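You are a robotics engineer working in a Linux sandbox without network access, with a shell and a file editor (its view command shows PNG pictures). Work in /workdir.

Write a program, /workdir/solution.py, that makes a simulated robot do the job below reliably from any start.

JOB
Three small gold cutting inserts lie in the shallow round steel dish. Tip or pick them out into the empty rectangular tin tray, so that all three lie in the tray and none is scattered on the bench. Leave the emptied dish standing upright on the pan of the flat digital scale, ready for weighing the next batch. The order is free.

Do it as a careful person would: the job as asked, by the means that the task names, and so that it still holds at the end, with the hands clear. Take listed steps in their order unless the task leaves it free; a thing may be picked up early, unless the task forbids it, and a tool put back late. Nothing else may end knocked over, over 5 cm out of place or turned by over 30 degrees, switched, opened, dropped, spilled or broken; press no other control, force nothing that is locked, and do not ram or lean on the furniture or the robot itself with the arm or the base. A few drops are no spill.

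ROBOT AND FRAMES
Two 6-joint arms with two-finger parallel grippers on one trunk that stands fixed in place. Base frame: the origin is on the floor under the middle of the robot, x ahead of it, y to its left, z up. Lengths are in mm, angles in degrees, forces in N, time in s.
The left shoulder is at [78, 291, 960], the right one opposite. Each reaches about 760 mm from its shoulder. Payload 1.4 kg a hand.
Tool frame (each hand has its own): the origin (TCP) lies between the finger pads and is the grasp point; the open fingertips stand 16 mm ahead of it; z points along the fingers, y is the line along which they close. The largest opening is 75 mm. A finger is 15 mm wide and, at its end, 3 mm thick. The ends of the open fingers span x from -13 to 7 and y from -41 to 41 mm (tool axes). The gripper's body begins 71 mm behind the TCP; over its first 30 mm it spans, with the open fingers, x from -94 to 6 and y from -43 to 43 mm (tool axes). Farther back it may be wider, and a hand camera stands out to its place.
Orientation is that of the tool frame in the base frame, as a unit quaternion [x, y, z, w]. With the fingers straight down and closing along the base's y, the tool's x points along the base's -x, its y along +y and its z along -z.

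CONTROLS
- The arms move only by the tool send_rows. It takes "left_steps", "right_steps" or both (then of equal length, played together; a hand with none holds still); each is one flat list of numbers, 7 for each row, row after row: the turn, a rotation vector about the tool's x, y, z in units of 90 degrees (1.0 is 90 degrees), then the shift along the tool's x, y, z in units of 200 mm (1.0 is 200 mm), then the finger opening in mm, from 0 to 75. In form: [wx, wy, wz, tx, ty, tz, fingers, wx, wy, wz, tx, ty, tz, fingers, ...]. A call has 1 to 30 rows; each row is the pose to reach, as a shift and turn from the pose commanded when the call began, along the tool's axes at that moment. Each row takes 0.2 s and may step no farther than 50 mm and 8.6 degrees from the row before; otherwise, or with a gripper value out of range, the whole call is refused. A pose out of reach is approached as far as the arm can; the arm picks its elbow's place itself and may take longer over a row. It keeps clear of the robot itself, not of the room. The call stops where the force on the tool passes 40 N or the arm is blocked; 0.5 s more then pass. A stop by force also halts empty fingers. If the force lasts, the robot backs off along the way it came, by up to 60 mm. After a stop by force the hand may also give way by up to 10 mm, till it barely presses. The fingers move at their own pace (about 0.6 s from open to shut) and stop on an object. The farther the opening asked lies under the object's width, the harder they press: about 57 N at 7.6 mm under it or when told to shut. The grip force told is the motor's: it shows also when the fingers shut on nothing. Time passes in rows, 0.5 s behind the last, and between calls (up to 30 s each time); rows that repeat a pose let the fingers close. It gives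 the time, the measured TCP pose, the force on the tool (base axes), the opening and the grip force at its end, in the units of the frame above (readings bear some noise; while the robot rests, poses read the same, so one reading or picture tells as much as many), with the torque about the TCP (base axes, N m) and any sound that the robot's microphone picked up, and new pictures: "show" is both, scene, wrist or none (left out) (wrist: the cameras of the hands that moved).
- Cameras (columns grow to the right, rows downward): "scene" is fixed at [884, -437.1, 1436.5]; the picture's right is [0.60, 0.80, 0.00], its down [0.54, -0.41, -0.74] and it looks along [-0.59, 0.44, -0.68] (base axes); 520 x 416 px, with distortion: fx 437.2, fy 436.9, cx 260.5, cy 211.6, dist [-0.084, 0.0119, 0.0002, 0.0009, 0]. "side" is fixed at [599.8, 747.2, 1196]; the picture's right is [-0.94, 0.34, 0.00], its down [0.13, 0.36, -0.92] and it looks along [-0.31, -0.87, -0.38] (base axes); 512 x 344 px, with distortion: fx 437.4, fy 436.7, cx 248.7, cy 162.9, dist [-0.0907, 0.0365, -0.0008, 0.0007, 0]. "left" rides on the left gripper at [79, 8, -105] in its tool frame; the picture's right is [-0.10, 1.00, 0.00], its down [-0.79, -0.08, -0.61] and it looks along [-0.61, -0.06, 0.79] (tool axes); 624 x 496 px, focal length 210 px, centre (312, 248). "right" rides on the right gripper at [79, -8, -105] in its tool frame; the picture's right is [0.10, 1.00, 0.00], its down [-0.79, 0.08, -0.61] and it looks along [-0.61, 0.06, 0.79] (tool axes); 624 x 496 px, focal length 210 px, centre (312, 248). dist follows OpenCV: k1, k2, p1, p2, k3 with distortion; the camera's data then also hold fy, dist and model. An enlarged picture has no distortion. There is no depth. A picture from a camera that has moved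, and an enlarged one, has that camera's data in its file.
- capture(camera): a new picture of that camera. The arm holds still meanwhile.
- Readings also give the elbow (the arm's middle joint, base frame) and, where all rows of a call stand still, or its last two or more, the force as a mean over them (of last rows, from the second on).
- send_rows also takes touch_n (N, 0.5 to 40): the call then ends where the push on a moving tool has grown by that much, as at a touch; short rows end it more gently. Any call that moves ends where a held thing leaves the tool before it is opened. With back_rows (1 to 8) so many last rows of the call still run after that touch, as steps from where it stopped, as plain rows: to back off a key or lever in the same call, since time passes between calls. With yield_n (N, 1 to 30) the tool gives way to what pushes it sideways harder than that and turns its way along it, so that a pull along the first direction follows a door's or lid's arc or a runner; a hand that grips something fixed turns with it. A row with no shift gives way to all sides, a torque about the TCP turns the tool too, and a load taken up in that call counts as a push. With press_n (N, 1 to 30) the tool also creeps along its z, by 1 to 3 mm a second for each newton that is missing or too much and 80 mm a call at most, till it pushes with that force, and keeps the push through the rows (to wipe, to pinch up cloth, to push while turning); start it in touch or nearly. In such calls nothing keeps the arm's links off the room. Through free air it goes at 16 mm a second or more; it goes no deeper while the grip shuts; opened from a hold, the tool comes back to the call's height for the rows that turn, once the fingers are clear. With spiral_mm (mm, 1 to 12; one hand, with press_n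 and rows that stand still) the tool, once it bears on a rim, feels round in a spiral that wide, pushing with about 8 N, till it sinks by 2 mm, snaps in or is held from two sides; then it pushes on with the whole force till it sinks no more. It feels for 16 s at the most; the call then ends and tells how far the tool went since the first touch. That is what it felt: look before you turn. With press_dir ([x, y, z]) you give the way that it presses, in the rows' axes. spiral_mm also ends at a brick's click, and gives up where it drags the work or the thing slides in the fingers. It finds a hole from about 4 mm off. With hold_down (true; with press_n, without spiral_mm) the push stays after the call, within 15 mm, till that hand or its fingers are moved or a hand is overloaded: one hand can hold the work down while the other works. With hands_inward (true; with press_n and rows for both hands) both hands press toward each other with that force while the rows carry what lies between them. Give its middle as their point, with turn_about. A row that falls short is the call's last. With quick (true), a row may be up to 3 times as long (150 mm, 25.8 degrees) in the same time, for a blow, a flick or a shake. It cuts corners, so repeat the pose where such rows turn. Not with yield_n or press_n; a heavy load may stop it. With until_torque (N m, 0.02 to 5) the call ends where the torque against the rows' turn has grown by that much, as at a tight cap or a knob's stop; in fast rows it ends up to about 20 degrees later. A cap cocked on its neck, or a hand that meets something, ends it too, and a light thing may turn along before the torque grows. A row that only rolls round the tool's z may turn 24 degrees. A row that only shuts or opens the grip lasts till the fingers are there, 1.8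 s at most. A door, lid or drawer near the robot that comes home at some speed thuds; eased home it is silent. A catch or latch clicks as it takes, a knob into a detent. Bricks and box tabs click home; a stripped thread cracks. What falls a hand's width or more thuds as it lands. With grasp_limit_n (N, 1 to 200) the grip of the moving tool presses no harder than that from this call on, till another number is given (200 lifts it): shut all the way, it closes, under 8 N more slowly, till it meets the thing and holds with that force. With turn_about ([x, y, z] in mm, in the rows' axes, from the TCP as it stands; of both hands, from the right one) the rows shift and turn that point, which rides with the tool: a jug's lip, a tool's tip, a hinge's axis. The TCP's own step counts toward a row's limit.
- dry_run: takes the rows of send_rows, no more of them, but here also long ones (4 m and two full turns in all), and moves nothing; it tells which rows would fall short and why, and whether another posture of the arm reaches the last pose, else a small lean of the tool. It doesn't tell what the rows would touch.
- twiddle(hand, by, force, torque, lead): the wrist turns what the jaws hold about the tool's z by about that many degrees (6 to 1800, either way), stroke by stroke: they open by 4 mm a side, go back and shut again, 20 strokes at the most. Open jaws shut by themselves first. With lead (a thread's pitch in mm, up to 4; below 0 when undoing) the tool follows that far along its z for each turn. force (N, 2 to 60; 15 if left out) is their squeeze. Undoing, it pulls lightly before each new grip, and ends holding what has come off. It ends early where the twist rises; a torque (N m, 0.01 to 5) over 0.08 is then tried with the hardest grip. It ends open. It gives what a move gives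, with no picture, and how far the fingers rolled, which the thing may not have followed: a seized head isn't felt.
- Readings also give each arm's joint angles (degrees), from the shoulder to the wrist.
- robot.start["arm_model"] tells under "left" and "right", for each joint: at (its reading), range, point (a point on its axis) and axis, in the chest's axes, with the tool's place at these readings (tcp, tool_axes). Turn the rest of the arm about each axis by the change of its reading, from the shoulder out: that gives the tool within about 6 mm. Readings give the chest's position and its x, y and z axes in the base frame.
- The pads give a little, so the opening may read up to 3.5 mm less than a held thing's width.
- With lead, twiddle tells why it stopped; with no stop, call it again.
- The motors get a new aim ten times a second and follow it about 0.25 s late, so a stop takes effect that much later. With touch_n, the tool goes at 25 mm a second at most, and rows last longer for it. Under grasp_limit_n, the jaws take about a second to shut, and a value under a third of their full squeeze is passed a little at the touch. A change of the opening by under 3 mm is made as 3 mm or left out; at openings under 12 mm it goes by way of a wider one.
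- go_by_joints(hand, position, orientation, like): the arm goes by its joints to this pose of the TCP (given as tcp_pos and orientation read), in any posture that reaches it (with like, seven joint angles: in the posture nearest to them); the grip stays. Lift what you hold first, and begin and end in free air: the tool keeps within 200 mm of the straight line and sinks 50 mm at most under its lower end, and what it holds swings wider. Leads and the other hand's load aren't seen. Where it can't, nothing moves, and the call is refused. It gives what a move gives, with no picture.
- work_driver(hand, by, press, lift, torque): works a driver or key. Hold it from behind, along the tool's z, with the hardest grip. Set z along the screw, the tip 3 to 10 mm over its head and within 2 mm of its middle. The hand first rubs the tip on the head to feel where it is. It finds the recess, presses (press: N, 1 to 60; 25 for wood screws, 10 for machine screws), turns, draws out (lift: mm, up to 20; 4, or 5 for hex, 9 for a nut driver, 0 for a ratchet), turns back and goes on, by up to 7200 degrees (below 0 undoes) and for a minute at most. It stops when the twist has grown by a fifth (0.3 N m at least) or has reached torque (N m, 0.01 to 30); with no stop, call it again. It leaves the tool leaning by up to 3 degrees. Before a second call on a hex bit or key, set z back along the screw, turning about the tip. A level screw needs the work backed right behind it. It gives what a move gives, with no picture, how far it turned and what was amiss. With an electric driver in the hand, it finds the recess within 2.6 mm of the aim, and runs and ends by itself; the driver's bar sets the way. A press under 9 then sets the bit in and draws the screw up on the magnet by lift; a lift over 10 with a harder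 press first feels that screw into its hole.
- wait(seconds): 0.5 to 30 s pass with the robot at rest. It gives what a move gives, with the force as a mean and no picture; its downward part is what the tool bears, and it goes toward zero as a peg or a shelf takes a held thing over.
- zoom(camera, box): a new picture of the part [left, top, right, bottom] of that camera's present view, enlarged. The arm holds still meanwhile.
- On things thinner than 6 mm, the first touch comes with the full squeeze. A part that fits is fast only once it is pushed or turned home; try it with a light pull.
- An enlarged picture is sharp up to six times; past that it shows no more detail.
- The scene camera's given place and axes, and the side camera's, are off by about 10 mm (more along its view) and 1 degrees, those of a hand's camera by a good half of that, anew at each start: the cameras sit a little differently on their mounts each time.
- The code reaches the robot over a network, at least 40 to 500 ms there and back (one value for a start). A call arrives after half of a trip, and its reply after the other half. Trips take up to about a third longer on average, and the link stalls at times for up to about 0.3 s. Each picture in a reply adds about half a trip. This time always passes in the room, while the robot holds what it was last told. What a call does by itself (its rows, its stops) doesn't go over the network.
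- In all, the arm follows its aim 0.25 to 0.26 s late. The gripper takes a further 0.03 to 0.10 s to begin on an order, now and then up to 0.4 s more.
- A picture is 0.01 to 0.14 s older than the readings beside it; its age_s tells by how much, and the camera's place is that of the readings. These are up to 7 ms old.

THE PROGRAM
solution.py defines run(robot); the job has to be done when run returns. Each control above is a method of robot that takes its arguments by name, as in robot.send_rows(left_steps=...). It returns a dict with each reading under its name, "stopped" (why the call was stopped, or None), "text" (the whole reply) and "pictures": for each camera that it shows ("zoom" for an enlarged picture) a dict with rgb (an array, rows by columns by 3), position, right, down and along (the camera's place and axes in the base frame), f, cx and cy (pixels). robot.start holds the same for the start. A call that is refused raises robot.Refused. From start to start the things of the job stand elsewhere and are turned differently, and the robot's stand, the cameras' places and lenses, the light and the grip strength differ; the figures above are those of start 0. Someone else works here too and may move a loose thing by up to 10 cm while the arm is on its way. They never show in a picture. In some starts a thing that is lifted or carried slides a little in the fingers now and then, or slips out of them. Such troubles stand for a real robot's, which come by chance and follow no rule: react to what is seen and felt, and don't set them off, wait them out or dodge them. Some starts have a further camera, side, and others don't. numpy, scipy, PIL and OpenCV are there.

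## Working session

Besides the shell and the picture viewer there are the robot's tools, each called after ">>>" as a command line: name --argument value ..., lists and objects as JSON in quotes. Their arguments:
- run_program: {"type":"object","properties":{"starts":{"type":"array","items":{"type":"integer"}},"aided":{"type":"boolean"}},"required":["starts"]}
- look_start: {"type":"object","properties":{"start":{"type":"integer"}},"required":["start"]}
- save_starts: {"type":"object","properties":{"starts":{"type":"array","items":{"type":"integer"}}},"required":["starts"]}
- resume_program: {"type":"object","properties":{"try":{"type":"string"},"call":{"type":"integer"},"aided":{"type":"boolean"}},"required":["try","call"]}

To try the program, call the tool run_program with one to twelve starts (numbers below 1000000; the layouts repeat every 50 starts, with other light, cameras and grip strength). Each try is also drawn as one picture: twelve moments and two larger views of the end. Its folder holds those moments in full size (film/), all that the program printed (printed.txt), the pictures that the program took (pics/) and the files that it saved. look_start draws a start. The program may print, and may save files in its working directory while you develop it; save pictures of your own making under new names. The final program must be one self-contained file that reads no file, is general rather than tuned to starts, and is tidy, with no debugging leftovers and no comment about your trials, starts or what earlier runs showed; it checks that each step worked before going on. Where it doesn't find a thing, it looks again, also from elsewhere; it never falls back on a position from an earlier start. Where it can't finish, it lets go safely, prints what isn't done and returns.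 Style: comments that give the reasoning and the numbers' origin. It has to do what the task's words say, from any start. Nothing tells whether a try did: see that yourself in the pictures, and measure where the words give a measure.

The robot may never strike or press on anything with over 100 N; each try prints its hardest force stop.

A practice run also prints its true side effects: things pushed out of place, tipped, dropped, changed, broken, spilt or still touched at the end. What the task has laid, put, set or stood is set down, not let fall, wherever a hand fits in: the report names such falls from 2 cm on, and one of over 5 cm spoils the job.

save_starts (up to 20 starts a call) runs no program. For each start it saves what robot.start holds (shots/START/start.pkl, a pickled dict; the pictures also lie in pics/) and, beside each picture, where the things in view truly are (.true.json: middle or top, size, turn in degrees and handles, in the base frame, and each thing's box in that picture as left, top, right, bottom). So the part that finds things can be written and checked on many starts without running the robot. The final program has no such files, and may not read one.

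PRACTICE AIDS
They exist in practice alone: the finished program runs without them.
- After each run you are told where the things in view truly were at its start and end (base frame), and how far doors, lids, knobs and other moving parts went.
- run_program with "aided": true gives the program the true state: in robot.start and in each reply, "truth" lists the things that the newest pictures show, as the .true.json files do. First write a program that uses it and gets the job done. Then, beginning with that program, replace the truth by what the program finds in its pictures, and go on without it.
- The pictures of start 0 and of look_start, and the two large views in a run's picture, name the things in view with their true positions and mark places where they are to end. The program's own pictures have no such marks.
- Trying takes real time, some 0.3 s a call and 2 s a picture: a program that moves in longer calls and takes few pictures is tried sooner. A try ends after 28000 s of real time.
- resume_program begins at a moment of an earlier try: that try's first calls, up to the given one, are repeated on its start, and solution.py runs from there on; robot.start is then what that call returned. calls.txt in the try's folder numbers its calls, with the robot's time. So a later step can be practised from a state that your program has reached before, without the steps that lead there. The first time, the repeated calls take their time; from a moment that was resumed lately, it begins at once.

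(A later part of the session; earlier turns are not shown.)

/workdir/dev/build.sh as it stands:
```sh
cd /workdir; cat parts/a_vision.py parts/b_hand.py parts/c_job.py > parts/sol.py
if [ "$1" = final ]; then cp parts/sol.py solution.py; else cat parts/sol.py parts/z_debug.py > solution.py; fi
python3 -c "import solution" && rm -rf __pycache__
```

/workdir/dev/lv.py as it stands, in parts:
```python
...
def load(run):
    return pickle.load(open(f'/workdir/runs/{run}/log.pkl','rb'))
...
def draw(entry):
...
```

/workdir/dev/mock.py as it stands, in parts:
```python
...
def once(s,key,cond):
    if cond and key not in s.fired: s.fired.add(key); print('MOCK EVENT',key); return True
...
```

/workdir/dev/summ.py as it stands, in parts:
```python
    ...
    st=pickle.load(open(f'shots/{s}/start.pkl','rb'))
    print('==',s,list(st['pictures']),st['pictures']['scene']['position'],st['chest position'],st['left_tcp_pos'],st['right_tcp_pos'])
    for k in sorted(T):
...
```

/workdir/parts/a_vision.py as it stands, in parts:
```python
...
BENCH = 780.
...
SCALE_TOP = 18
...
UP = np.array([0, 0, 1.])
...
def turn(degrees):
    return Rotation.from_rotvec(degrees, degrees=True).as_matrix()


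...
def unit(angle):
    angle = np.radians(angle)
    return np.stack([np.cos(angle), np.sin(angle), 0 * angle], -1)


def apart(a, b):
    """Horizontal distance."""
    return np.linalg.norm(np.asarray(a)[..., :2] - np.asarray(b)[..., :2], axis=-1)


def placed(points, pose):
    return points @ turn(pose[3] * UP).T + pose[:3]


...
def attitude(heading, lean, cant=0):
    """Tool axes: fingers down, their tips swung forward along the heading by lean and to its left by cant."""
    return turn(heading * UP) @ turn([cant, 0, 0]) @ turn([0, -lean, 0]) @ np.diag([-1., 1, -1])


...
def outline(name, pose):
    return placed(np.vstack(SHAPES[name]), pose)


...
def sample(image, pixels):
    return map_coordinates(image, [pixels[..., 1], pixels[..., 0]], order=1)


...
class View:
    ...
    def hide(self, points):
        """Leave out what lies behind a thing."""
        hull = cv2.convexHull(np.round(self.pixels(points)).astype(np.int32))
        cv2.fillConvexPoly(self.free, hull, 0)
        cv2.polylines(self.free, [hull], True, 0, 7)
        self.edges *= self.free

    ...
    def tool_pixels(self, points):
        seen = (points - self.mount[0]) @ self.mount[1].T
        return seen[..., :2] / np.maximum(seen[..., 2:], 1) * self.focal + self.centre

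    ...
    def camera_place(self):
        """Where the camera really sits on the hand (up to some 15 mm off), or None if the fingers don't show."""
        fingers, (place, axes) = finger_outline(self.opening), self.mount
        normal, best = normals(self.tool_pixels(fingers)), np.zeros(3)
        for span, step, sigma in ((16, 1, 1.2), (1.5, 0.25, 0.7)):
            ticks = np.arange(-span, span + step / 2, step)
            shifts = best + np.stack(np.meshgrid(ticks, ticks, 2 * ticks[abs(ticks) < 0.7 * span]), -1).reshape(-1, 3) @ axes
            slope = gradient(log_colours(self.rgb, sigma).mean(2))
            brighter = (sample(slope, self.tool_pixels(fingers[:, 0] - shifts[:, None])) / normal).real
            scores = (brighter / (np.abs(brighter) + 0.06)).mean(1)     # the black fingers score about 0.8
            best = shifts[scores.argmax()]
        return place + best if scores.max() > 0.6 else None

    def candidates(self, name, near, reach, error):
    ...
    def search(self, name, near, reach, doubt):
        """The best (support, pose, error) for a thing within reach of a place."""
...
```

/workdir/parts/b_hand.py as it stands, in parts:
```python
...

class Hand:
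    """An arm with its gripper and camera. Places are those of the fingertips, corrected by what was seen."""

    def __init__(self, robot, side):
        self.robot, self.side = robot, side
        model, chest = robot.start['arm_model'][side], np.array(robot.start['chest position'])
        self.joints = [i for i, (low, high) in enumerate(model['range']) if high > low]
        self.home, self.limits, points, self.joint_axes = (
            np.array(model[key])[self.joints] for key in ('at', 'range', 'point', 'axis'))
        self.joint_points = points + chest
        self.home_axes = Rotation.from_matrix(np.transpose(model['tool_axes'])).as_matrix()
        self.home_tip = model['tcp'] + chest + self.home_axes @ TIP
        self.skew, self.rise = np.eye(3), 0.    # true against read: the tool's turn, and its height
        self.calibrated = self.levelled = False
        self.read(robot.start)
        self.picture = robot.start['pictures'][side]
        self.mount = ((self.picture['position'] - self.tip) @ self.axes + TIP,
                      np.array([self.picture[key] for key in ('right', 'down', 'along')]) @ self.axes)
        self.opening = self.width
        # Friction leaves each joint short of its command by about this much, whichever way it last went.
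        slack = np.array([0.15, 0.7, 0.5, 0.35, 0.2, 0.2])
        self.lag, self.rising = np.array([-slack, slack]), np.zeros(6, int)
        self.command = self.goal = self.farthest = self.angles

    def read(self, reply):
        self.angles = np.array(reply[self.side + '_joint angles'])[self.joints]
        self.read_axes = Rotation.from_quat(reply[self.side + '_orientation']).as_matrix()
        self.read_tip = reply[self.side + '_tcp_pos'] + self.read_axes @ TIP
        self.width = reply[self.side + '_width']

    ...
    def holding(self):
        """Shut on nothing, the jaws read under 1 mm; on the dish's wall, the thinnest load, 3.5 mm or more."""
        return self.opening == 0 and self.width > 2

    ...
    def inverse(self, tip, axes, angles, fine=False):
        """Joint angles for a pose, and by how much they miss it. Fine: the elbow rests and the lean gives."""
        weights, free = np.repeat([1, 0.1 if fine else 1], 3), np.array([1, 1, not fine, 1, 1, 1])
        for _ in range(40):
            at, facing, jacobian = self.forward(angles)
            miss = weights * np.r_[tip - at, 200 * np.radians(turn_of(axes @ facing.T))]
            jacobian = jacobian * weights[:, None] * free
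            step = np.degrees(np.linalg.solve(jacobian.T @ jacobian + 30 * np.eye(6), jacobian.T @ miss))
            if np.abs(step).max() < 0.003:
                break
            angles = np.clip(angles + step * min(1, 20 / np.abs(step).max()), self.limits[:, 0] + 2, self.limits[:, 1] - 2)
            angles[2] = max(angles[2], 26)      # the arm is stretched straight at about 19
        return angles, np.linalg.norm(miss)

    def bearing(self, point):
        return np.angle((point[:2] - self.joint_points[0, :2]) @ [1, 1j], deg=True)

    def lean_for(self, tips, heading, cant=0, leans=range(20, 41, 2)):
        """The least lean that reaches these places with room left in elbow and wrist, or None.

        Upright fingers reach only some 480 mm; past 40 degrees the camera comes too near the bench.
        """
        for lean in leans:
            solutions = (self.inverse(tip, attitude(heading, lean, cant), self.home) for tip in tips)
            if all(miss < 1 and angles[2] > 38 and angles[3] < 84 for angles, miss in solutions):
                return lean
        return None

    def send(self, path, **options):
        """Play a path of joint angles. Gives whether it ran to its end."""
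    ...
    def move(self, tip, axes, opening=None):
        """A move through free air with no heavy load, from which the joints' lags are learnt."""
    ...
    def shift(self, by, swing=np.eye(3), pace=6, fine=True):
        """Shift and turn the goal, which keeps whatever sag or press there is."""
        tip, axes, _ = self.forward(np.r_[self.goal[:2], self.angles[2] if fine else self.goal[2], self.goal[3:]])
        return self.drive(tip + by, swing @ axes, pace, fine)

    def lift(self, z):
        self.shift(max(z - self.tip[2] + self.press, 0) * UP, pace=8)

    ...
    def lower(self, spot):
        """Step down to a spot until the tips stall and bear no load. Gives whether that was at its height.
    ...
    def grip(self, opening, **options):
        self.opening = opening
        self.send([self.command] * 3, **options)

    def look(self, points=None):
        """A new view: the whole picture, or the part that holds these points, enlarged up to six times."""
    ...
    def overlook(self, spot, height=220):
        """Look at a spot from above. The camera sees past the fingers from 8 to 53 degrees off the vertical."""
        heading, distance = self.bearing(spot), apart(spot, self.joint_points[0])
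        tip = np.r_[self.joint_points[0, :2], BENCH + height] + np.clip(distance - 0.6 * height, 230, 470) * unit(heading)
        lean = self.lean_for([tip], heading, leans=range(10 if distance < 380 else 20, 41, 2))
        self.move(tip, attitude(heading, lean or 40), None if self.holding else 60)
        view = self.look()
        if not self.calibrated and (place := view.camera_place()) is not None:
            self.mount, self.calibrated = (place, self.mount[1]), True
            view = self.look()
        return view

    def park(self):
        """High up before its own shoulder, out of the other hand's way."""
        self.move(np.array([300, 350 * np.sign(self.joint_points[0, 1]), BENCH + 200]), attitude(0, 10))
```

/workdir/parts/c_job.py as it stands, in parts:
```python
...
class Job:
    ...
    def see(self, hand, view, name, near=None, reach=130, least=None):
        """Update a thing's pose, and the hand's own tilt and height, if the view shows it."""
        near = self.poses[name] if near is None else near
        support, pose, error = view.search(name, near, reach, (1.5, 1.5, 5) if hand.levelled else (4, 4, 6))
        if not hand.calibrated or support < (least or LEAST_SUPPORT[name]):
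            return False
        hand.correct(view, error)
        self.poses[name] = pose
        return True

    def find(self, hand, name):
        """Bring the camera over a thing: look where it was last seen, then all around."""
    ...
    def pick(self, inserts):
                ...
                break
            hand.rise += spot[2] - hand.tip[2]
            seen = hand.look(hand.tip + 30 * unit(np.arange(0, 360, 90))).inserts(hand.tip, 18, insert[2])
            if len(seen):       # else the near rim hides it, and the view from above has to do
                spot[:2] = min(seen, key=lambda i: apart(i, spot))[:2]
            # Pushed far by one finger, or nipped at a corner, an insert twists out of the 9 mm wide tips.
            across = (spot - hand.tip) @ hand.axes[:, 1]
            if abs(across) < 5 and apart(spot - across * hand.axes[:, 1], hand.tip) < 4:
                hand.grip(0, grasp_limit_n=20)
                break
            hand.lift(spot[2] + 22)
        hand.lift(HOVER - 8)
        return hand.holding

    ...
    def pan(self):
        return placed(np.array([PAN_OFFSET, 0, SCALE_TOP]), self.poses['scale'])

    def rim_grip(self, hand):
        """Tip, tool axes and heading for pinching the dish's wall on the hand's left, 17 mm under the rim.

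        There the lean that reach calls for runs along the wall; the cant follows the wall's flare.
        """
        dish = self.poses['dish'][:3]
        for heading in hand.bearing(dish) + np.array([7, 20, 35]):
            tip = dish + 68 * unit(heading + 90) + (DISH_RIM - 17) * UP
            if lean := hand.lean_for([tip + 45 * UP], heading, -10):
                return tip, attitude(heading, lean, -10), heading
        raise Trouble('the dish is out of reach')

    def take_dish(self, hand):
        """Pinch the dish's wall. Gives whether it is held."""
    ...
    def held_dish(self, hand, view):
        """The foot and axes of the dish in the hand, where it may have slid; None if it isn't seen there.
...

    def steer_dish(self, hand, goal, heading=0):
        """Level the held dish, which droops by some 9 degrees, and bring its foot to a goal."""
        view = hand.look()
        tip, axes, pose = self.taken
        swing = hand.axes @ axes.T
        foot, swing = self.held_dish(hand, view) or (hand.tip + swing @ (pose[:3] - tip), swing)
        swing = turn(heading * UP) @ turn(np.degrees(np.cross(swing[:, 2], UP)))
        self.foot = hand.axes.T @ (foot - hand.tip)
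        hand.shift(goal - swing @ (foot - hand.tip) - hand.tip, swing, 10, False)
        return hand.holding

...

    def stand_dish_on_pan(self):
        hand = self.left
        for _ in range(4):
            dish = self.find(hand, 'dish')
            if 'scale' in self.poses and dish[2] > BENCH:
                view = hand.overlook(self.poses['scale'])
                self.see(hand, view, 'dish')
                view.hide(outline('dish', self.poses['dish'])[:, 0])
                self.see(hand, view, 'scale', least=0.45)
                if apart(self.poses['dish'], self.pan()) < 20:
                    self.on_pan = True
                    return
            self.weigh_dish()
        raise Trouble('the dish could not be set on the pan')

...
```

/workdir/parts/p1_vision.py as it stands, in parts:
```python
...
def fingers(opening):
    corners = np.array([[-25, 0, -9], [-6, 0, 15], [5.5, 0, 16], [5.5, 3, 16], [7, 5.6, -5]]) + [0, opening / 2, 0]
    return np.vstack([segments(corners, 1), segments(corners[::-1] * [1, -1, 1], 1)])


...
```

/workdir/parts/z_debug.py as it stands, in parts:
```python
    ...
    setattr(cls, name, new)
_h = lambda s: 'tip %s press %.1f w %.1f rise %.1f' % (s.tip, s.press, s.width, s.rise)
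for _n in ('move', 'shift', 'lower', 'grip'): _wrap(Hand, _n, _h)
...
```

```bash
cd /workdir && python3 - <<'EOF'
def sub(p,a,b):
    s=open(p).read(); assert a in s,(p,a); open(p,'w').write(s.replace(a,b))
A,B,C='parts/a_vision.py','parts/b_hand.py','parts/c_job.py'
sub(A,'''"""Where the camera really sits on the hand (up to some 15 mm off), or None if the fingers don't show."""''',
 '''"""Where the camera really sits on the hand (up to some 15 mm off), and how clearly the fingers told."""''')
sub(A,'''            brighter = (sample(slope, self.tool_pixels(fingers[:, 0] - shifts[:, None])) / normal).real
            scores = (brighter / (np.abs(brighter) + 0.06)).mean(1)     # the black fingers score about 0.8
            best = shifts[scores.argmax()]
        return place + best if scores.max() > 0.6 else None
''','''            across = sample(slope, self.tool_pixels(fingers[:, 0] - shifts[:, None])) / normal
            scores = ((across ** 2).real / (np.abs(across) * (np.abs(across) + 0.03) + 1e-9)).mean(1)
            best = shifts[scores.argmax()]
        return place + best, scores.max()
''')
sub(B,"        self.calibrated = self.levelled = False\n","        self.clarity, self.levelled = 0, False\n")
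sub(B,"        self.opening = self.width\n","        self.opening = min(self.width, 75)\n")
sub(B,'''under 1 mm; on the dish's wall, the thinnest load, 3.5 mm or more."""
        return self.opening == 0 and self.width > 2''','''under 1 mm; on the dish's wall, the thinnest load, 2 mm or more."""
        return self.opening == 0 and self.width > 1.3''')
sub(B,'''        """Joint angles for a pose, and by how much they miss it. Fine: the elbow rests and the lean gives."""
        weights, free = np.repeat([1, 0.1 if fine else 1], 3), np.array([1, 1, not fine, 1, 1, 1])
''','''        """Joint angles for a pose, and by how much they miss it. Fine: the elbow rests and the lean gives."""
        weights, free = np.repeat([1, 0.1 if fine else 1], 3), np.array([1, 1, not fine, 1, 1, 1])
''')
sub(B,'''            angles[2] = max(angles[2], 26)      # the arm is stretched straight at about 19
        return''','''            if not fine and angles[2] < ELBOW_LEAST:
                return self.inverse(tip, axes, np.r_[angles[:2], ELBOW_LEAST, angles[3:]], True)
        return''')
sub(B,"class Hand:","""ELBOW_LEAST = 42        # the arm is straight at 19 degrees, and near that it neither lifts nor reads true


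class Hand:""")
sub(B,'''            solutions = (self.inverse(tip, attitude(heading, lean, cant), self.home) for tip in tips)
            if all(miss < 1 and angles[2] > 38 and angles[3] < 84 for angles, miss in solutions):
                return lean
''','''            axes = attitude(heading, lean, cant) @ self.skew.T
            solutions = (self.inverse(tip - self.rise * UP, axes, self.home) for tip in tips)
            if all(miss < 1 and angles[2] > elbow and angles[3] < 84 for angles, miss in solutions):
                return lean
''')
sub(B,"cant=0, leans=range(20, 41, 2)):","cant=0, leans=range(20, 41, 2), elbow=52):")
sub(B,'''        if not self.calibrated and (place := view.camera_place()) is not None:
            self.mount, self.calibrated = (place, self.mount[1]), True
            view = self.look()
        return view
''','''        if self.clarity < 0.75:     # the black fingers score 0.85 in the shade, 0.5 to 0.65 in the sun
            place, clarity = view.camera_place()
            if clarity > max(self.clarity, 0.45):
                self.mount, self.clarity = (place, self.mount[1]), clarity
                view = self.look()
        return view
''')
sub(C,"not hand.calibrated","not hand.clarity")
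sub(C,"hand.lean_for([tip + 45 * UP], heading, -10):","hand.lean_for([tip + 45 * UP], heading, -10, range(20, 45, 2), 62):")
s=open(C).read()
i,j=s.index("    def steer_dish"),s.index("    def stand_dish_on_pan")
s=s[:i]+'''    def steer_dish(self, hand, goal, heading=0, slack=8):
        """Level the held dish, which droops by some 9 degrees, and bring its foot to a goal. Gives whether it is there."""
        for _ in range(4):
            if not hand.holding:
                return False
            tip, axes, pose = self.taken
            swing = hand.axes @ axes.T
            foot, swing = self.held_dish(hand, hand.look()) or (hand.tip + swing @ (pose[:3] - tip), swing)
            self.foot = hand.axes.T @ (foot - hand.tip)
            tilt = np.degrees(np.cross(swing[:, 2], UP))
            if apart(foot, goal) < slack and abs(foot[2] - goal[2]) < 6 and np.linalg.norm(tilt) < 3.5:
                return True
            swing, heading = turn(heading * UP) @ turn(tilt), 0
            hand.shift(goal - swing @ (foot - hand.tip) - hand.tip, swing, 10, False)
        return False

    def weigh_dish(self):
        """Carry the dish to the pan, once."""
        hand = self.left
        self.find(hand, 'scale')
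        if not self.take_dish(hand):
            return
        # Low enough that a slip is a fall of under 5 cm, high enough to clear the scale.
        height = BENCH + SCALE_TOP + 18
        dish = self.poses['dish']
        hand.shift(35 * UP)
        if self.steer_dish(hand, np.r_[dish[:2], height], slack=25):
            # Stop short of the pan: from there the camera still sees the display and the button.
            way = hand.bearing(self.pan())
            if self.steer_dish(hand, np.r_[self.pan()[:2], height] - 45 * unit(way), way - hand.bearing(dish), 25):
                view = hand.look()
                foot = hand.tip + hand.axes @ self.foot
                view.hide(outline('dish', np.r_[foot, 0])[:, 0])
                self.see(hand, view, 'scale', least=0.45)
                if self.steer_dish(hand, np.r_[self.pan()[:2], height - 5]):
                    hand.lower(self.pan() - hand.axes @ self.foot)
        self.poses['dish'] = np.r_[(hand.tip + hand.axes @ self.foot)[:2], BENCH + SCALE_TOP, 0]
        hand.grip(30)
        hand.lift(hand.tip[2] + 50)

'''+s[j:]
open(C,'w').write(s)
sub('parts/z_debug.py',"_h = lambda s: 'tip %s press %.1f w %.1f rise %.1f' % (s.tip, s.press, s.width, s.rise)",
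"_h = lambda s: 'tip %s press %.1f w %.1f rise %.1f lean %.0f elb %.0f' % (s.tip, s.press, s.width, s.rise, np.degrees(np.arccos(-s.axes[2,2])), s.angles[2])")
EOF
sh dev/build.sh; python3 dev/mock.py 0 0,dishL,50,-100; cat > dev/exp1.py <<'EOF'


# experiment: weak grip slip stop, then drop of the dish on the scale's edge
import os
def _run(robot):
    print('cwd', os.getcwd())
    job = Job(robot); h = job.left
    job.right.park(); job.find(h, 'dish'); job.find(h, 'scale')
    old = Hand.grip
    Hand.grip = lambda s, o, **k: old(s, o, **({'grasp_limit_n': 1.5} if k else {}))
    job.take_dish(h)
    h.shift(60 * UP, pace=8)
    print('after weak lift', h.tip, h.width)
    for _ in range(2):
        h.send([h.command] * 3); print('hold', h.tip, h.press)
    h.move(h.tip + 60 * UP, h.axes, 36)
    Hand.grip = old
    job.find(h, 'dish'); job.find(h, 'scale')
    d = [10, 30, 50][int(abs(robot.start['left_tcp_pos'][0]) * 10) % 3]
    print('DROP at', d)
    job.take_dish(h); h.shift(35 * UP); dish = job.poses['dish']
    job.steer_dish(h, np.r_[dish[:2], 816], slack=25)
    goal = placed(np.array([20, -85 - d, 36]), job.poses['scale'])
    job.steer_dish(h, goal)
    h.grip(40); h.lift(h.tip[2] + 50)
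    v = h.overlook(goal); v.search('dish', np.r_[goal[:2], 780, 0], 130, (1.5, 1.5, 5))
    h.look(outline('dish', np.r_[goal[:2], 785, 0])).search('dish', np.r_[goal[:2], 780, 0], 130, (1.5, 1.5, 5))
    h.park()
EOF
cat dev/exp1.py >> solution.py
```

```text
== 0
calls 142 cpu 14 picks 3 takes 1 stops 0

tray [True, True, True] dish-pan [-0.9  3.5  0. ] ['dish grip 69.23477073504782 25.42827988182671', 'dish falls 0 tilt [0.9 0.6]']
== 0,dishL,50,-100
calls 285 cpu 14 picks 3 takes 1 stops 0

tray [True, True, True] dish-pan [-1.6  2.9  0. ] ['EVENT dishL', 'dish grip 69.14602120246147 25.948586038585745', 'dish falls 0 tilt [0.8 0.5]']
```

>>> run_program --starts '[420,0,214]' --aided true

```text
start 420: the program ran to its end; ended at 72 s after 44 calls; force stops 0; side effects: none; picture: runs/012_start420/film.png
truly, at the start (base frame, mm): carbide turning insert middle [515.0, -48.0, 796.0], turned -90.0 degrees; tin tray top [555.0, -278.0, 783.0], turned -146.0 degrees; carbide turning insert middle [515.0, -92.0, 796.0], turned -90.0 degrees; carbide turning insert middle [554.0, -70.0, 796.0], turned -90.0 degrees; steel parts dish middle [530.0, -70.0, 801.0], turned -90.0 degrees; parts scale pan top [518.0, 130.0, 798.0], turned -90.0 degrees; parts scale tare button middle [414.0, 75.0, 799.0], slid to -0.0 (shut 0.0, open 2.0); parts scale middle [500.0, 130.0, 789.0], turned -90.0 degrees; tin tray middle [555.0, -278.0, 789.0], turned -146.0 degrees; 5 mm twist drill bit middle [675.0, 180.0, 833.0], turned -145.0 degrees; 4 mm twist drill bit middle [675.0, 210.0, 827.0], turned 90.0 degrees; drill stand middle [675.0, 150.0, 800.0], turned -90.0 degrees; flat steel bar middle [635.0, 350.0, 782.0], turned -85.0 degrees
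truly, at the end (base frame, mm): carbide turning insert middle [499.0, -5.0, 803.0], turned -112.0 degrees; tin tray top [555.0, -278.0, 783.0], turned -146.0 degrees; carbide turning insert middle [497.0, -44.0, 794.0], turned -156.0 degrees; carbide turning insert middle [511.0, -44.0, 794.0], turned -63.0 degrees; steel parts dish middle [512.0, 6.0, 810.0], turned -102.0 degrees; parts scale pan top [518.0, 130.0, 798.0], turned -90.0 degrees; tin tray middle [555.0, -278.0, 789.0], turned -146.0 degrees; parts scale tare button middle [414.0, 75.0, 799.0], slid to -0.0 (shut 0.0, open 2.0); parts scale middle [500.0, 130.0, 789.0], turned -90.0 degrees; flat steel bar middle [635.0, 350.0, 782.0], turned -85.0 degrees; vice jaw middle [335.0, 750.0, 850.0], slid to 0.0 (shut 0.0, open 80.0); vice screw bar middle [260.0, 750.0, 826.0], turned to 0.0 degrees (shut 0.0, open 200.0); 4 mm twist drill bit middle [675.0, 210.0, 827.0], turned 90.0 degrees; 5 mm twist drill bit middle [675.0, 180.0, 833.0], turned -145.0 degrees
truly, parts that move: parts scale tare button slides from 0 (shut) to 2 (open) mm: -0 at the start, -0 to -0 on the way, -0 at the end; caliper slider slides from 0 (shut) to 140 (open) mm: 0 at the start, 0 to 0 on the way, 0 at the end; vice jaw slides from 0 (shut) to 80 (open) mm: 0 at the start, 0 to 0 on the way, 0 at the end; vice screw bar turns from 0 (shut) to 200 (open) degrees: 0 at the start, 0 to 0 on the way, 0 at the end
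calls 44 cpu 7 picks 0 takes 2 stops 0

start 0: the program ran to its end; ended at 62 s after 41 calls; force stops 0; side effects: none; picture: runs/012_start0/film.png
truly, at the start (base frame, mm): carbide turning insert middle [465.0, 52.0, 796.0], turned -90.0 degrees; tin tray top [444.0, -243.0, 783.0], turned 159.0 degrees; carbide turning insert middle [465.0, 8.0, 796.0], turned -90.0 degrees; carbide turning insert middle [504.0, 30.0, 796.0], turned -90.0 degrees; steel parts dish middle [480.0, 30.0, 801.0], turned -90.0 degrees; parts scale pan top [468.0, 230.0, 798.0], turned -90.0 degrees; parts scale tare button middle [364.0, 175.0, 799.0], slid to -0.0 (shut 0.0, open 2.0); parts scale middle [450.0, 230.0, 789.0], turned -90.0 degrees; tin tray middle [444.0, -243.0, 789.0], turned 159.0 degrees; 5 mm twist drill bit middle [625.0, 280.0, 833.0], turned -145.0 degrees; drill stand middle [625.0, 250.0, 800.0], turned -90.0 degrees; 4 mm twist drill bit middle [625.0, 310.0, 827.0], turned 90.0 degrees
truly, at the end (base frame, mm): carbide turning insert middle [430.0, 79.0, 797.0], turned -88.0 degrees; tin tray top [444.0, -243.0, 783.0], turned 159.0 degrees; carbide turning insert middle [441.0, 72.0, 795.0], turned -95.0 degrees; carbide turning insert middle [451.0, 61.0, 796.0], turned -59.0 degrees; steel parts dish middle [471.0, 113.0, 811.0], turned -99.0 degrees; parts scale pan top [468.0, 230.0, 798.0], turned -90.0 degrees; parts scale tare button middle [364.0, 175.0, 799.0], slid to -0.0 (shut 0.0, open 2.0); tin tray middle [444.0, -243.0, 789.0], turned 159.0 degrees; parts scale middle [450.0, 230.0, 789.0], turned -90.0 degrees; 4 mm twist drill bit middle [625.0, 310.0, 827.0], turned 90.0 degrees; 5 mm twist drill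 bit middle [625.0, 280.0, 833.0], turned -145.0 degrees; flat steel bar middle [585.0, 450.0, 782.0], turned -85.0 degrees; cut-off axle rod middle [555.0, -550.0, 786.0], turned -87.0 degrees; drill stand middle [625.0, 250.0, 800.0], turned -90.0 degrees; cut-off bolt middle [599.0, -548.0, 785.0], turned -70.0 degrees
truly, parts that move: parts scale tare button slides from 0 (shut) to 2 (open) mm: -0 at the start, -0 to -0 on the way, -0 at the end; caliper slider slides from 0 (shut) to 140 (open) mm: 0 at the start, 0 to 0 on the way, 0 at the end
calls 41 cpu 6 picks 0 takes 2 stops 0

start 214: the program ran to its end; ended at 68 s after 43 calls; force stops 0; side effects: none; picture: runs/012_start214/film.png
truly, at the start (base frame, mm): carbide turning insert middle [415.0, 52.0, 796.0], turned -90.0 degrees; tin tray top [467.0, -207.0, 783.0], turned -119.0 degrees; carbide turning insert middle [415.0, 8.0, 796.0], turned -90.0 degrees; carbide turning insert middle [454.0, 30.0, 796.0], turned -90.0 degrees; steel parts dish middle [430.0, 30.0, 801.0], turned -90.0 degrees; parts scale pan top [418.0, 230.0, 798.0], turned -90.0 degrees; parts scale tare button middle [314.0, 175.0, 799.0], slid to -0.0 (shut 0.0, open 2.0); parts scale middle [400.0, 230.0, 789.0], turned -90.0 degrees; tin tray middle [467.0, -207.0, 789.0], turned -119.0 degrees; 5 mm twist drill bit middle [575.0, 280.0, 833.0], turned -145.0 degrees; drill stand middle [575.0, 250.0, 800.0], turned -90.0 degrees; 4 mm twist drill bit middle [575.0, 310.0, 827.0], turned 90.0 degrees; flat steel bar middle [535.0, 450.0, 782.0], turned -85.0 degrees; digital caliper middle [670.0, 245.0, 784.0], turned -90.0 degrees
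truly, at the end (base frame, mm): carbide turning insert middle [407.0, 92.0, 797.0], turned -82.0 degrees; tin tray top [467.0, -207.0, 783.0], turned -119.0 degrees; carbide turning insert middle [402.0, 80.0, 793.0], turned -62.0 degrees; carbide turning insert middle [442.0, 82.0, 793.0], turned -76.0 degrees; steel parts dish middle [424.0, 126.0, 814.0], turned -87.0 degrees; parts scale pan top [418.0, 230.0, 798.0], turned -90.0 degrees; parts scale middle [400.0, 230.0, 789.0], turned -90.0 degrees; parts scale tare button middle [314.0, 175.0, 799.0], slid to -0.0 (shut 0.0, open 2.0); tin tray middle [467.0, -207.0, 789.0], turned -119.0 degrees; 4 mm twist drill bit middle [575.0, 310.0, 827.0], turned 90.0 degrees; 5 mm twist drill bit middle [575.0, 280.0, 833.0], turned -145.0 degrees; flat steel bar middle [535.0, 450.0, 782.0], turned -85.0 degrees; cut-off axle rod middle [505.0, -550.0, 786.0], turned -87.0 degrees; drill stand middle [575.0, 250.0, 800.0], turned -90.0 degrees; cut-off bolt middle [549.0, -548.0, 785.0], turned -70.0 degrees; centre punch middle [650.0, -180.0, 785.0], turned -22.0 degrees
truly, parts that move: parts scale tare button slides from 0 (shut) to 2 (open) mm: -0 at the start, -0 to -0 on the way, -0 at the end; caliper slider slides from 0 (shut) to 140 (open) mm: 0 at the start, 0 to 0 on the way, 0 at the end
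calls 43 cpu 8 picks 0 takes 2 stops 1
```

```bash
cd /workdir && sh dev/build.sh; for s in 420 214; do echo == $s; cut -c1-420 runs/012_start$s/out.txt | grep -v "^> \|find l"; done; python3 - <<'EOF'
import sys
sys.path.insert(0,'dev'); sys.path.insert(0,'parts')
from lv import *
ims=[[draw(e) for e in load('012_start%d'%s)[-2:]] for s in (420,0,214)]
cv2.imwrite('view/a.png',np.hstack([np.vstack(i) for i in ims])[...,::-1])
EOF
```

```text
== 420
cwd /workdir/runs/012_start420
#1 move [ 300. -350.  980.] R -> True tip [ 298.7 -350.6  979.4] press 1.3 w 74.9 rise 0.0 lean 10 elb 106 
#2 move [ 372.6   76.7 1000. ] R 60 -> True tip [ 373.2   75.7 1002.8] press 1.8 w 60.0 rise 0.0 lean 21 elb 79 
#3 camera_place -> ([  76.8    8.4 -108.6],0.80)  [L0]
#4 search dish [480.   0. 780.   0.] 250 (4,4,6) -> (0.79,[521.6 -73.  780.    0.4],[-3.7 -3.2  2.5])  [L1]
#5 move [ 418.9   10.  1000. ] R 60 -> True tip [417.7  10.  999. ] press -0.4 w 60.0 rise 2.5 lean 26 elb 52 
#6 search dish [521.6 -73.  780.    0.4] 250 (1.50,1.50,5) -> (0.80,[528.8 -70.2 780.    3.1],[0.2 0.2 0.2])  [L2]
#7 move [ 322.1  232.8 1000. ] R 60 -> True tip [321.5 232.4 999.8] press 1.2 w 60.0 rise 2.7 lean 20 elb 102 
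#8 search scale [450. 200. 780.   0.] 250 (1.50,1.50,5) -> (0.85,[495.4 120.1 780.  355.2],[-0.9 -0.3  2.6])  [L3]
#9 move [ 373.4  170.5 1000. ] R 60 -> True tip [373.1 171.3 999.4] press -0.8 w 60.0 rise 5.3 lean 20 elb 86 
#10 search scale [495.4 120.1 780.  355.2] 250 (1.50,1.50,5) -> (0.85,[502.4 122.  780.  354.6],[-0.2 -0.1  1.7])  [L4]
#11 move [564.1 -12.1 845. ] R 36 -> True tip [563.7 -12.1 844.7] press -0.2 w 36.0 rise 7.0 lean 43 elb 64 
#12 search dish [528.8 -70.2 780.    3.1] 130 (1.50,1.50,5) -> (0.81,[529.5 -64.5 780.   -3.4],[0.6 1.6 3.5])  [L5]
#13 shift [  1.1   5.7 -23.2] -> True tip [568.7  -8.8 831.2] press 4.2 w 36.0 rise 10.5 lean 41 elb 64 
#14 shift [ -3.9   2.4 -26.2] -> True tip [565.3  -6.8 805.1] press 3.1 w 36.0 rise 10.5 lean 39 elb 63 
#15 search dish [529.5 -64.5 780.   -3.4] 130 (1.50,1.50,5) -> (0.75,[529.9 -60.9 780.   -2.7],[ 0.2  0.6 -0.4])  [L6]
#16 grip 0 -> None tip [566.1  -9.7 804.3] press 0.4 w 6.5 rise 10.1 lean 39 elb 63 
#16 take_dish l -> True  
#17 shift [ 0.  0. 60.] -> True tip [555.3   2.9 839.2] press -19.8 w 8.2 rise 10.1 lean 37 elb 64 
after weak lift [555.3   2.9 839.2] 8.2
hold [555.7   3.9 839.4] -20.004234380001435
hold [555.7   3.9 839.5] -20.004234380001435
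#20 move [555.7   3.9 899.5] R 36 -> True tip [556.1   6.3 893.2] press -6.0 w 36.0 rise 10.1 lean 36 elb 54 
#21 move [ 425.2   19.5 1000. ] R 60 -> True tip [426.4  19.1 999.3] press 0.4 w 60.0 rise 10.1 lean 24 elb 56 
#22 search dish [529.9 -60.9 780.   -2.7] 250 (1.50,1.50,5) -> (0.80,[521.5 -43.5 780.    5.7],[ 0.3 -0.   0.3])  [L7]
#23 move [ 380.   171.3 1000. ] R 60 -> True tip [ 382.2  170.  1000.3] press 0.1 w 60.0 rise 10.4 lean 21 elb 89 
#24 search scale [502.4 122.  780.  354.6] 250 (1.50,1.50,5) -> (0.86,[500.5 128.7 780.  355.7],[ 0.1 -0.8  0.9])  [L8]
DROP at 30
#25 move [555.2  15.6 845. ] R 36 -> True tip [554.6  15.8 844.9] press -1.1 w 36.0 rise 11.3 lean 37 elb 65 
#26 search dish [521.5 -43.5 780.    5.7] 130 (1.50,1.50,5) -> (0.82,[523.7 -38.7 780.    0.5],[ 0.1  0.6 -1. ])  [L9]
#27 shift [  2.8   4.6 -19. ] -> True tip [561.4  18.7 830.9] press 4.2 w 36.0 rise 10.4 lean 37 elb 65 
#28 shift [ -4.    1.7 -25.9] -> True tip [556.9  20.4 802.2] press 0.6 w 36.0 rise 10.4 lean 35 elb 65 
#29 shift [0.5 0.  2.8] -> True tip [556.8  20.1 803.2] press -2.7 w 36.0 rise 10.4 lean 35 elb 65 
#30 search dish [523.7 -38.7 780.    0.5] 130 (1.50,1.50,5) -> (0.75,[523.9 -35.5 780.   -5.2],[ 0.2 -0.7 -0.7])  [L10]
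#31 grip 0 -> None tip [564.2  11.5 814.9] press 7.6 w 2.4 rise 9.6 lean 38 elb 64 
#31 take_dish l -> True  
#32 shift [ 0.  0. 35.] -> True tip [548.4  26.8 819.1] press -18.4 w 2.4 rise 9.6 lean 33 elb 65 
#33 search dish [523.9 -35.5 780.   -5.2] 30 (6,6,10) -> (0.79,[518.6 -31.  780.    4.8],[-5.8  4.4  2.5])  [L11]
#33 held_dish l v -> ([512.5 -21.3 786.1],R)  
#34 shift [ 13.  -10.8  21.9] R 10 False -> True tip [564.   19.4 842.3] press -16.5 w 2.4 rise 9.6 lean 36 elb 54 
#35 search dish [523.9 -35.5 780.   -5.2] 30 (6,6,10) -> (0.77,[518.6 -31.9 780.   -3.4],[-6.   4.9  2.2])  [L12]
#35 held_dish l v -> ([527.5 -32.5 815.2],R)  
#35 steer_dish l [523.9 -35.5 816. ] -> True  
#36 search dish [523.9 -35.5 780.   -5.2] 30 (6,6,10) -> (0.76,[518.4 -31.2 780.  -10.6],[-5.7  4.8  2. ])  [L13]
#36 held_dish l v -> ([527.3 -32.  815.6],R)  
#37 shift [-14.9  45.2  -1.9] R 10 False -> True tip [549.1  63.7 839.1] press -18.1 w 2.4 rise 9.6 lean 36 elb 69 
#38 search dish [523.9 -35.5 780.   -5.2] 30 (6,6,10) -> (0.75,[518.7 -31.4 780.   -3.4],[-5.8  4.7  2.3])  [L14]
#38 held_dish l v -> ([512.1  11.4 814.4],R)  
#38 steer_dish l [511.8  12.5 816. ] -> True  
#39 grip 40 -> None tip [554.   56.7 852.4] press -5.4 w 39.6 rise 9.6 lean 39 elb 69 
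#40 shift [ 0.   0.  44.6] -> True tip [554.8  55.5 899.8] press -5.4 w 39.6 rise 9.6 lean 42 elb 69 
#41 move [ 400.4   83.4 1000. ] R 60 -> True tip [401.4  84.5 999.2] press 0.1 w 59.5 rise 9.6 lean 20 elb 70 
#42 search dish [511.8  12.5 780.    0. ] 130 (1.50,1.50,5) -> (0.65,[513.2  -6.7 780.    1.4],[-1.2 -1.2  4.6])  [L15]
#43 search dish [511.8  12.5 780.    0. ] 130 (1.50,1.50,5) -> (0.50,[508.9   4.2 780.   -0.5],[-0.7  0.3  0.3])  [L16]
#44 move [300. 350. 980.] R -> True tip [298.5 349.3 980.2] press 1.3 w 59.5 rise 9.6 lean 10 elb 106 
== 214
cwd /workdir/runs/012_start214
#1 move [ 300. -350.  980.] R -> True tip [ 301.  -349.8  977.9] press -2.5 w 74.9 rise 0.0 lean 10 elb 106 
#2 move [ 372.6   76.8 1000. ] R 60 -> True tip [374.7  76.3 999.5] press -2.2 w 59.8 rise 0.0 lean 20 elb 79 
#3 camera_place -> ([  73.2    8.8 -100.3],0.56)  [L0]
#4 search dish [480.   0. 780.   0.] 250 (4,4,6) -> (0.78,[426.1  16.6 780.    1.3],[ 4.   4.7 -2.8])  [L1]
#5 move [ 322.2  232.9 1000. ] R 60 -> True tip [ 321.7  234.2 1000.6] press 1.1 w 59.8 rise -2.8 lean 20 elb 111 
#6 camera_place -> ([ 75.3   8.3 -98. ],0.67)  [L2]
#7 search scale [450. 200. 780.   0.] 250 (1.50,1.50,5) -> (0.82,[402.1 226.7 780.    1.2],[-0.1 -0.4  0.6])  [L3]
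#8 move [460.9  75.  845. ] R 36 -> True tip [463.   74.7 845.4] press 0.4 w 36.0 rise -2.2 lean 23 elb 94 
#9 search dish [426.1  16.6 780.    1.3] 130 (1.50,1.50,5) -> (0.78,[427.9  21.6 780.    0.7],[ 0.2 -0.3 -3.4])  [L4]
#10 shift [ -0.3   5.4 -17.1] -> True tip [462.   78.6 826.7] press 2.0 w 36.0 rise -5.6 lean 21 elb 94 
#11 shift [  0.7   1.4 -21.7] -> True tip [460.9  82.1 803. ] press 0.9 w 36.0 rise -5.6 lean 20 elb 94 
#12 shift [ 1.8 -2.   2. ] -> True tip [463.6  78.5 806.6] press -0.3 w 36.0 rise -5.6 lean 21 elb 94 
#13 search dish [427.9  21.6 780.    0.7] 130 (1.50,1.50,5) -> (0.80,[429.2  22.4 780.   -1.9],[-0.5  0.   0.4])  [L5]
#14 grip 0 -> None tip [465.4  77.2 807.6] press 0.2 w 6.3 rise -5.2 lean 22 elb 94 
#14 take_dish l -> True  
!!TEXT t: 26.0 | left_tcp_pos: [456.4, 83.1, 842.0] | left_orientation: [0.24, 0.944, -0.149, 0.173] | left_contact_force: [-0.7, 0.2, -0.1] | left_ft_torque: [-0.07, 0.03, 0.01] | left_width: 4.2 | left_grasp_force: 5.7 | left_joint angles: [24.0, 34.0, 0.0, 93.7, 29.2, 76.8, -1.8] | left_elbow: [213.2, 232.1, 1179.0] | right_tcp_pos: [299.0, -350.1, 994.3] | right_orientation: [-0.001, 0.996, 0.001, 0.085] | right_
#15 shift [ 0.  0. 60.] -> False tip [460.5  77.3 822.4] press 0.0 w 4.2 rise -5.2 lean 22 elb 94 
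after weak lift [460.5  77.3 822.4] 4.2
hold [460.6  77.4 822.4] 0.7609884499111104
hold [460.6  77.4 822.4] 0.7609884499111104
#18 move [460.6  77.4 882.4] R 36 -> True tip [460.8  77.  881.8] press -4.4 w 36.4 rise -5.2 lean 21 elb 85 
#19 move [ 323.8  101.8 1000. ] R 60 -> True tip [ 325.3  100.3 1003.2] press 1.9 w 60.2 rise -5.2 lean 21 elb 98 
#20 camera_place -> ([ 73.2   8.8 -99. ],0.52)  [L6]
#20 search dish [429.2  22.4 780.   -1.9] 250 (1.50,1.50,5) -> (0.73,[422.5  20.6 780.    5.1],[ 0.6  0.2 -1. ])  [L7]
#21 move [ 285.   251.9 1000. ] R 60 -> True tip [ 283.6  249.1 1002.3] press 0.6 w 60.2 rise -6.3 lean 10 elb 106 
#22 camera_place -> ([  74.1    8.4 -100.9],0.69)  [L8]
#23 search scale [402.1 226.7 780.    1.2] 250 (1.50,1.50,5) -> (0.85,[404.4 226.8 780.    0.9],[-0.3 -0.3  3. ])  [L9]
DROP at 10
#24 move [457.1  79.1 845. ] R 36 -> True tip [455.4  79.1 844.9] press 1.5 w 35.3 rise -3.3 lean 22 elb 96 
#25 search dish [422.5  20.6 780.    5.1] 130 (1.50,1.50,5) -> (0.78,[427.2  22.7 780.   -0.8],[ 0.5 -0.2 -4.4])  [L10]
#26 shift [  6.5   2.2 -15.5] -> True tip [462.3  82.9 825.3] press 0.7 w 35.3 rise -7.6 lean 22 elb 95 
#27 shift [ -0.4  -1.6 -20.3] -> True tip [464.8  78.6 807.8] press 2.1 w 35.3 rise -7.6 lean 21 elb 95 
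#28 shift [-2.9  2.7 -2.8] -> True tip [461.8  81.8 804. ] press 1.9 w 35.3 rise -7.6 lean 20 elb 95 
#29 search dish [427.2  22.7 780.   -0.8] 130 (1.50,1.50,5) -> (0.78,[429.1  24.8 780.    2.4],[-0.8  0.   1. ])  [L11]
#30 grip 0 -> None tip [460.4  78.8 806.5] press 1.2 w 4.5 rise -6.6 lean 22 elb 95 
#30 take_dish l -> True  
#31 shift [ 0.  0. 35.] -> True tip [458.4  89.  827.9] press -11.0 w 4.2 rise -6.6 lean 21 elb 95 
#32 search dish [429.1  24.8 780.    2.4] 30 (6,6,10) -> (0.76,[428.   28.3 780.    0.7],[-5.7  4.2 -0.9])  [L12]
#32 held_dish l v -> ([427.8  38.2 795.2],R)  
#33 shift [  3.6 -10.2  12.2] R 10 False -> True tip [463.2  79.3 840.8] press -9.3 w 4.2 rise -6.6 lean 24 elb 90 
#34 search dish [429.1  24.8 780.    2.4] 30 (6,6,10) -> (0.76,[428.3  27.1 780.   -5. ],[-5.9  4.4  0.2])  [L13]
#34 held_dish l v -> ([431.5  24.4 813.8],R)  
#34 steer_dish l [429.1  24.8 816. ] -> True  
#35 search dish [429.1  24.8 780.    2.4] 30 (6,6,10) -> (0.76,[428.6  26.7 780.   -3.1],[-6.   3.9  1. ])  [L14]
#35 held_dish l v -> ([431.5  24.1 813.2],R)  
#36 shift [ -5.3 108.6   1.2] R 10 False -> True tip [458.5 188.1 841.3] press -8.6 w 4.2 rise -6.6 lean 25 elb 98 
#37 search dish [429.1  24.8 780.    2.4] 30 (6,6,10) -> (0.73,[428.5  26.6 780.   -0.9],[-5.8  4.3  0.4])  [L15]
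#37 held_dish l v -> ([426.4 132.2 815.9],R)  
#37 steer_dish l [425.8 132.1 816. ] -> True  
#38 grip 40 -> None tip [455.5 182.1 845.3] press -4.9 w 40.2 rise -6.6 lean 27 elb 98 
#39 shift [ 0.   0.  45.1] -> True tip [457.5 180.5 897.9] press 0.2 w 40.2 rise -6.6 lean 30 elb 97 
#40 move [ 305.9  187.2 1000. ] R 60 -> True tip [ 306.9  188.2 1003.1] press 1.0 w 60.2 rise -6.6 lean 21 elb 109 
#41 camera_place -> ([ 75.4   8.3 -99.3],0.55)  [L16]
#41 search dish [425.8 132.1 780.    0. ] 130 (1.50,1.50,5) -> (0.55,[433.6 104.5 780.    0.9],[-1.  -1.1  4. ])  [L17]
#42 search dish [425.8 132.1 780.    0. ] 130 (1.50,1.50,5) -> (0.34,[433.4 107.9 780.    1.7],[-1.2 -1.2  3.6])  [L18]
#43 move [300. 350. 980.] R -> True tip [299.8 348.6 979.3] press 0.5 w 60.2 rise -6.6 lean 10 elb 109 
```

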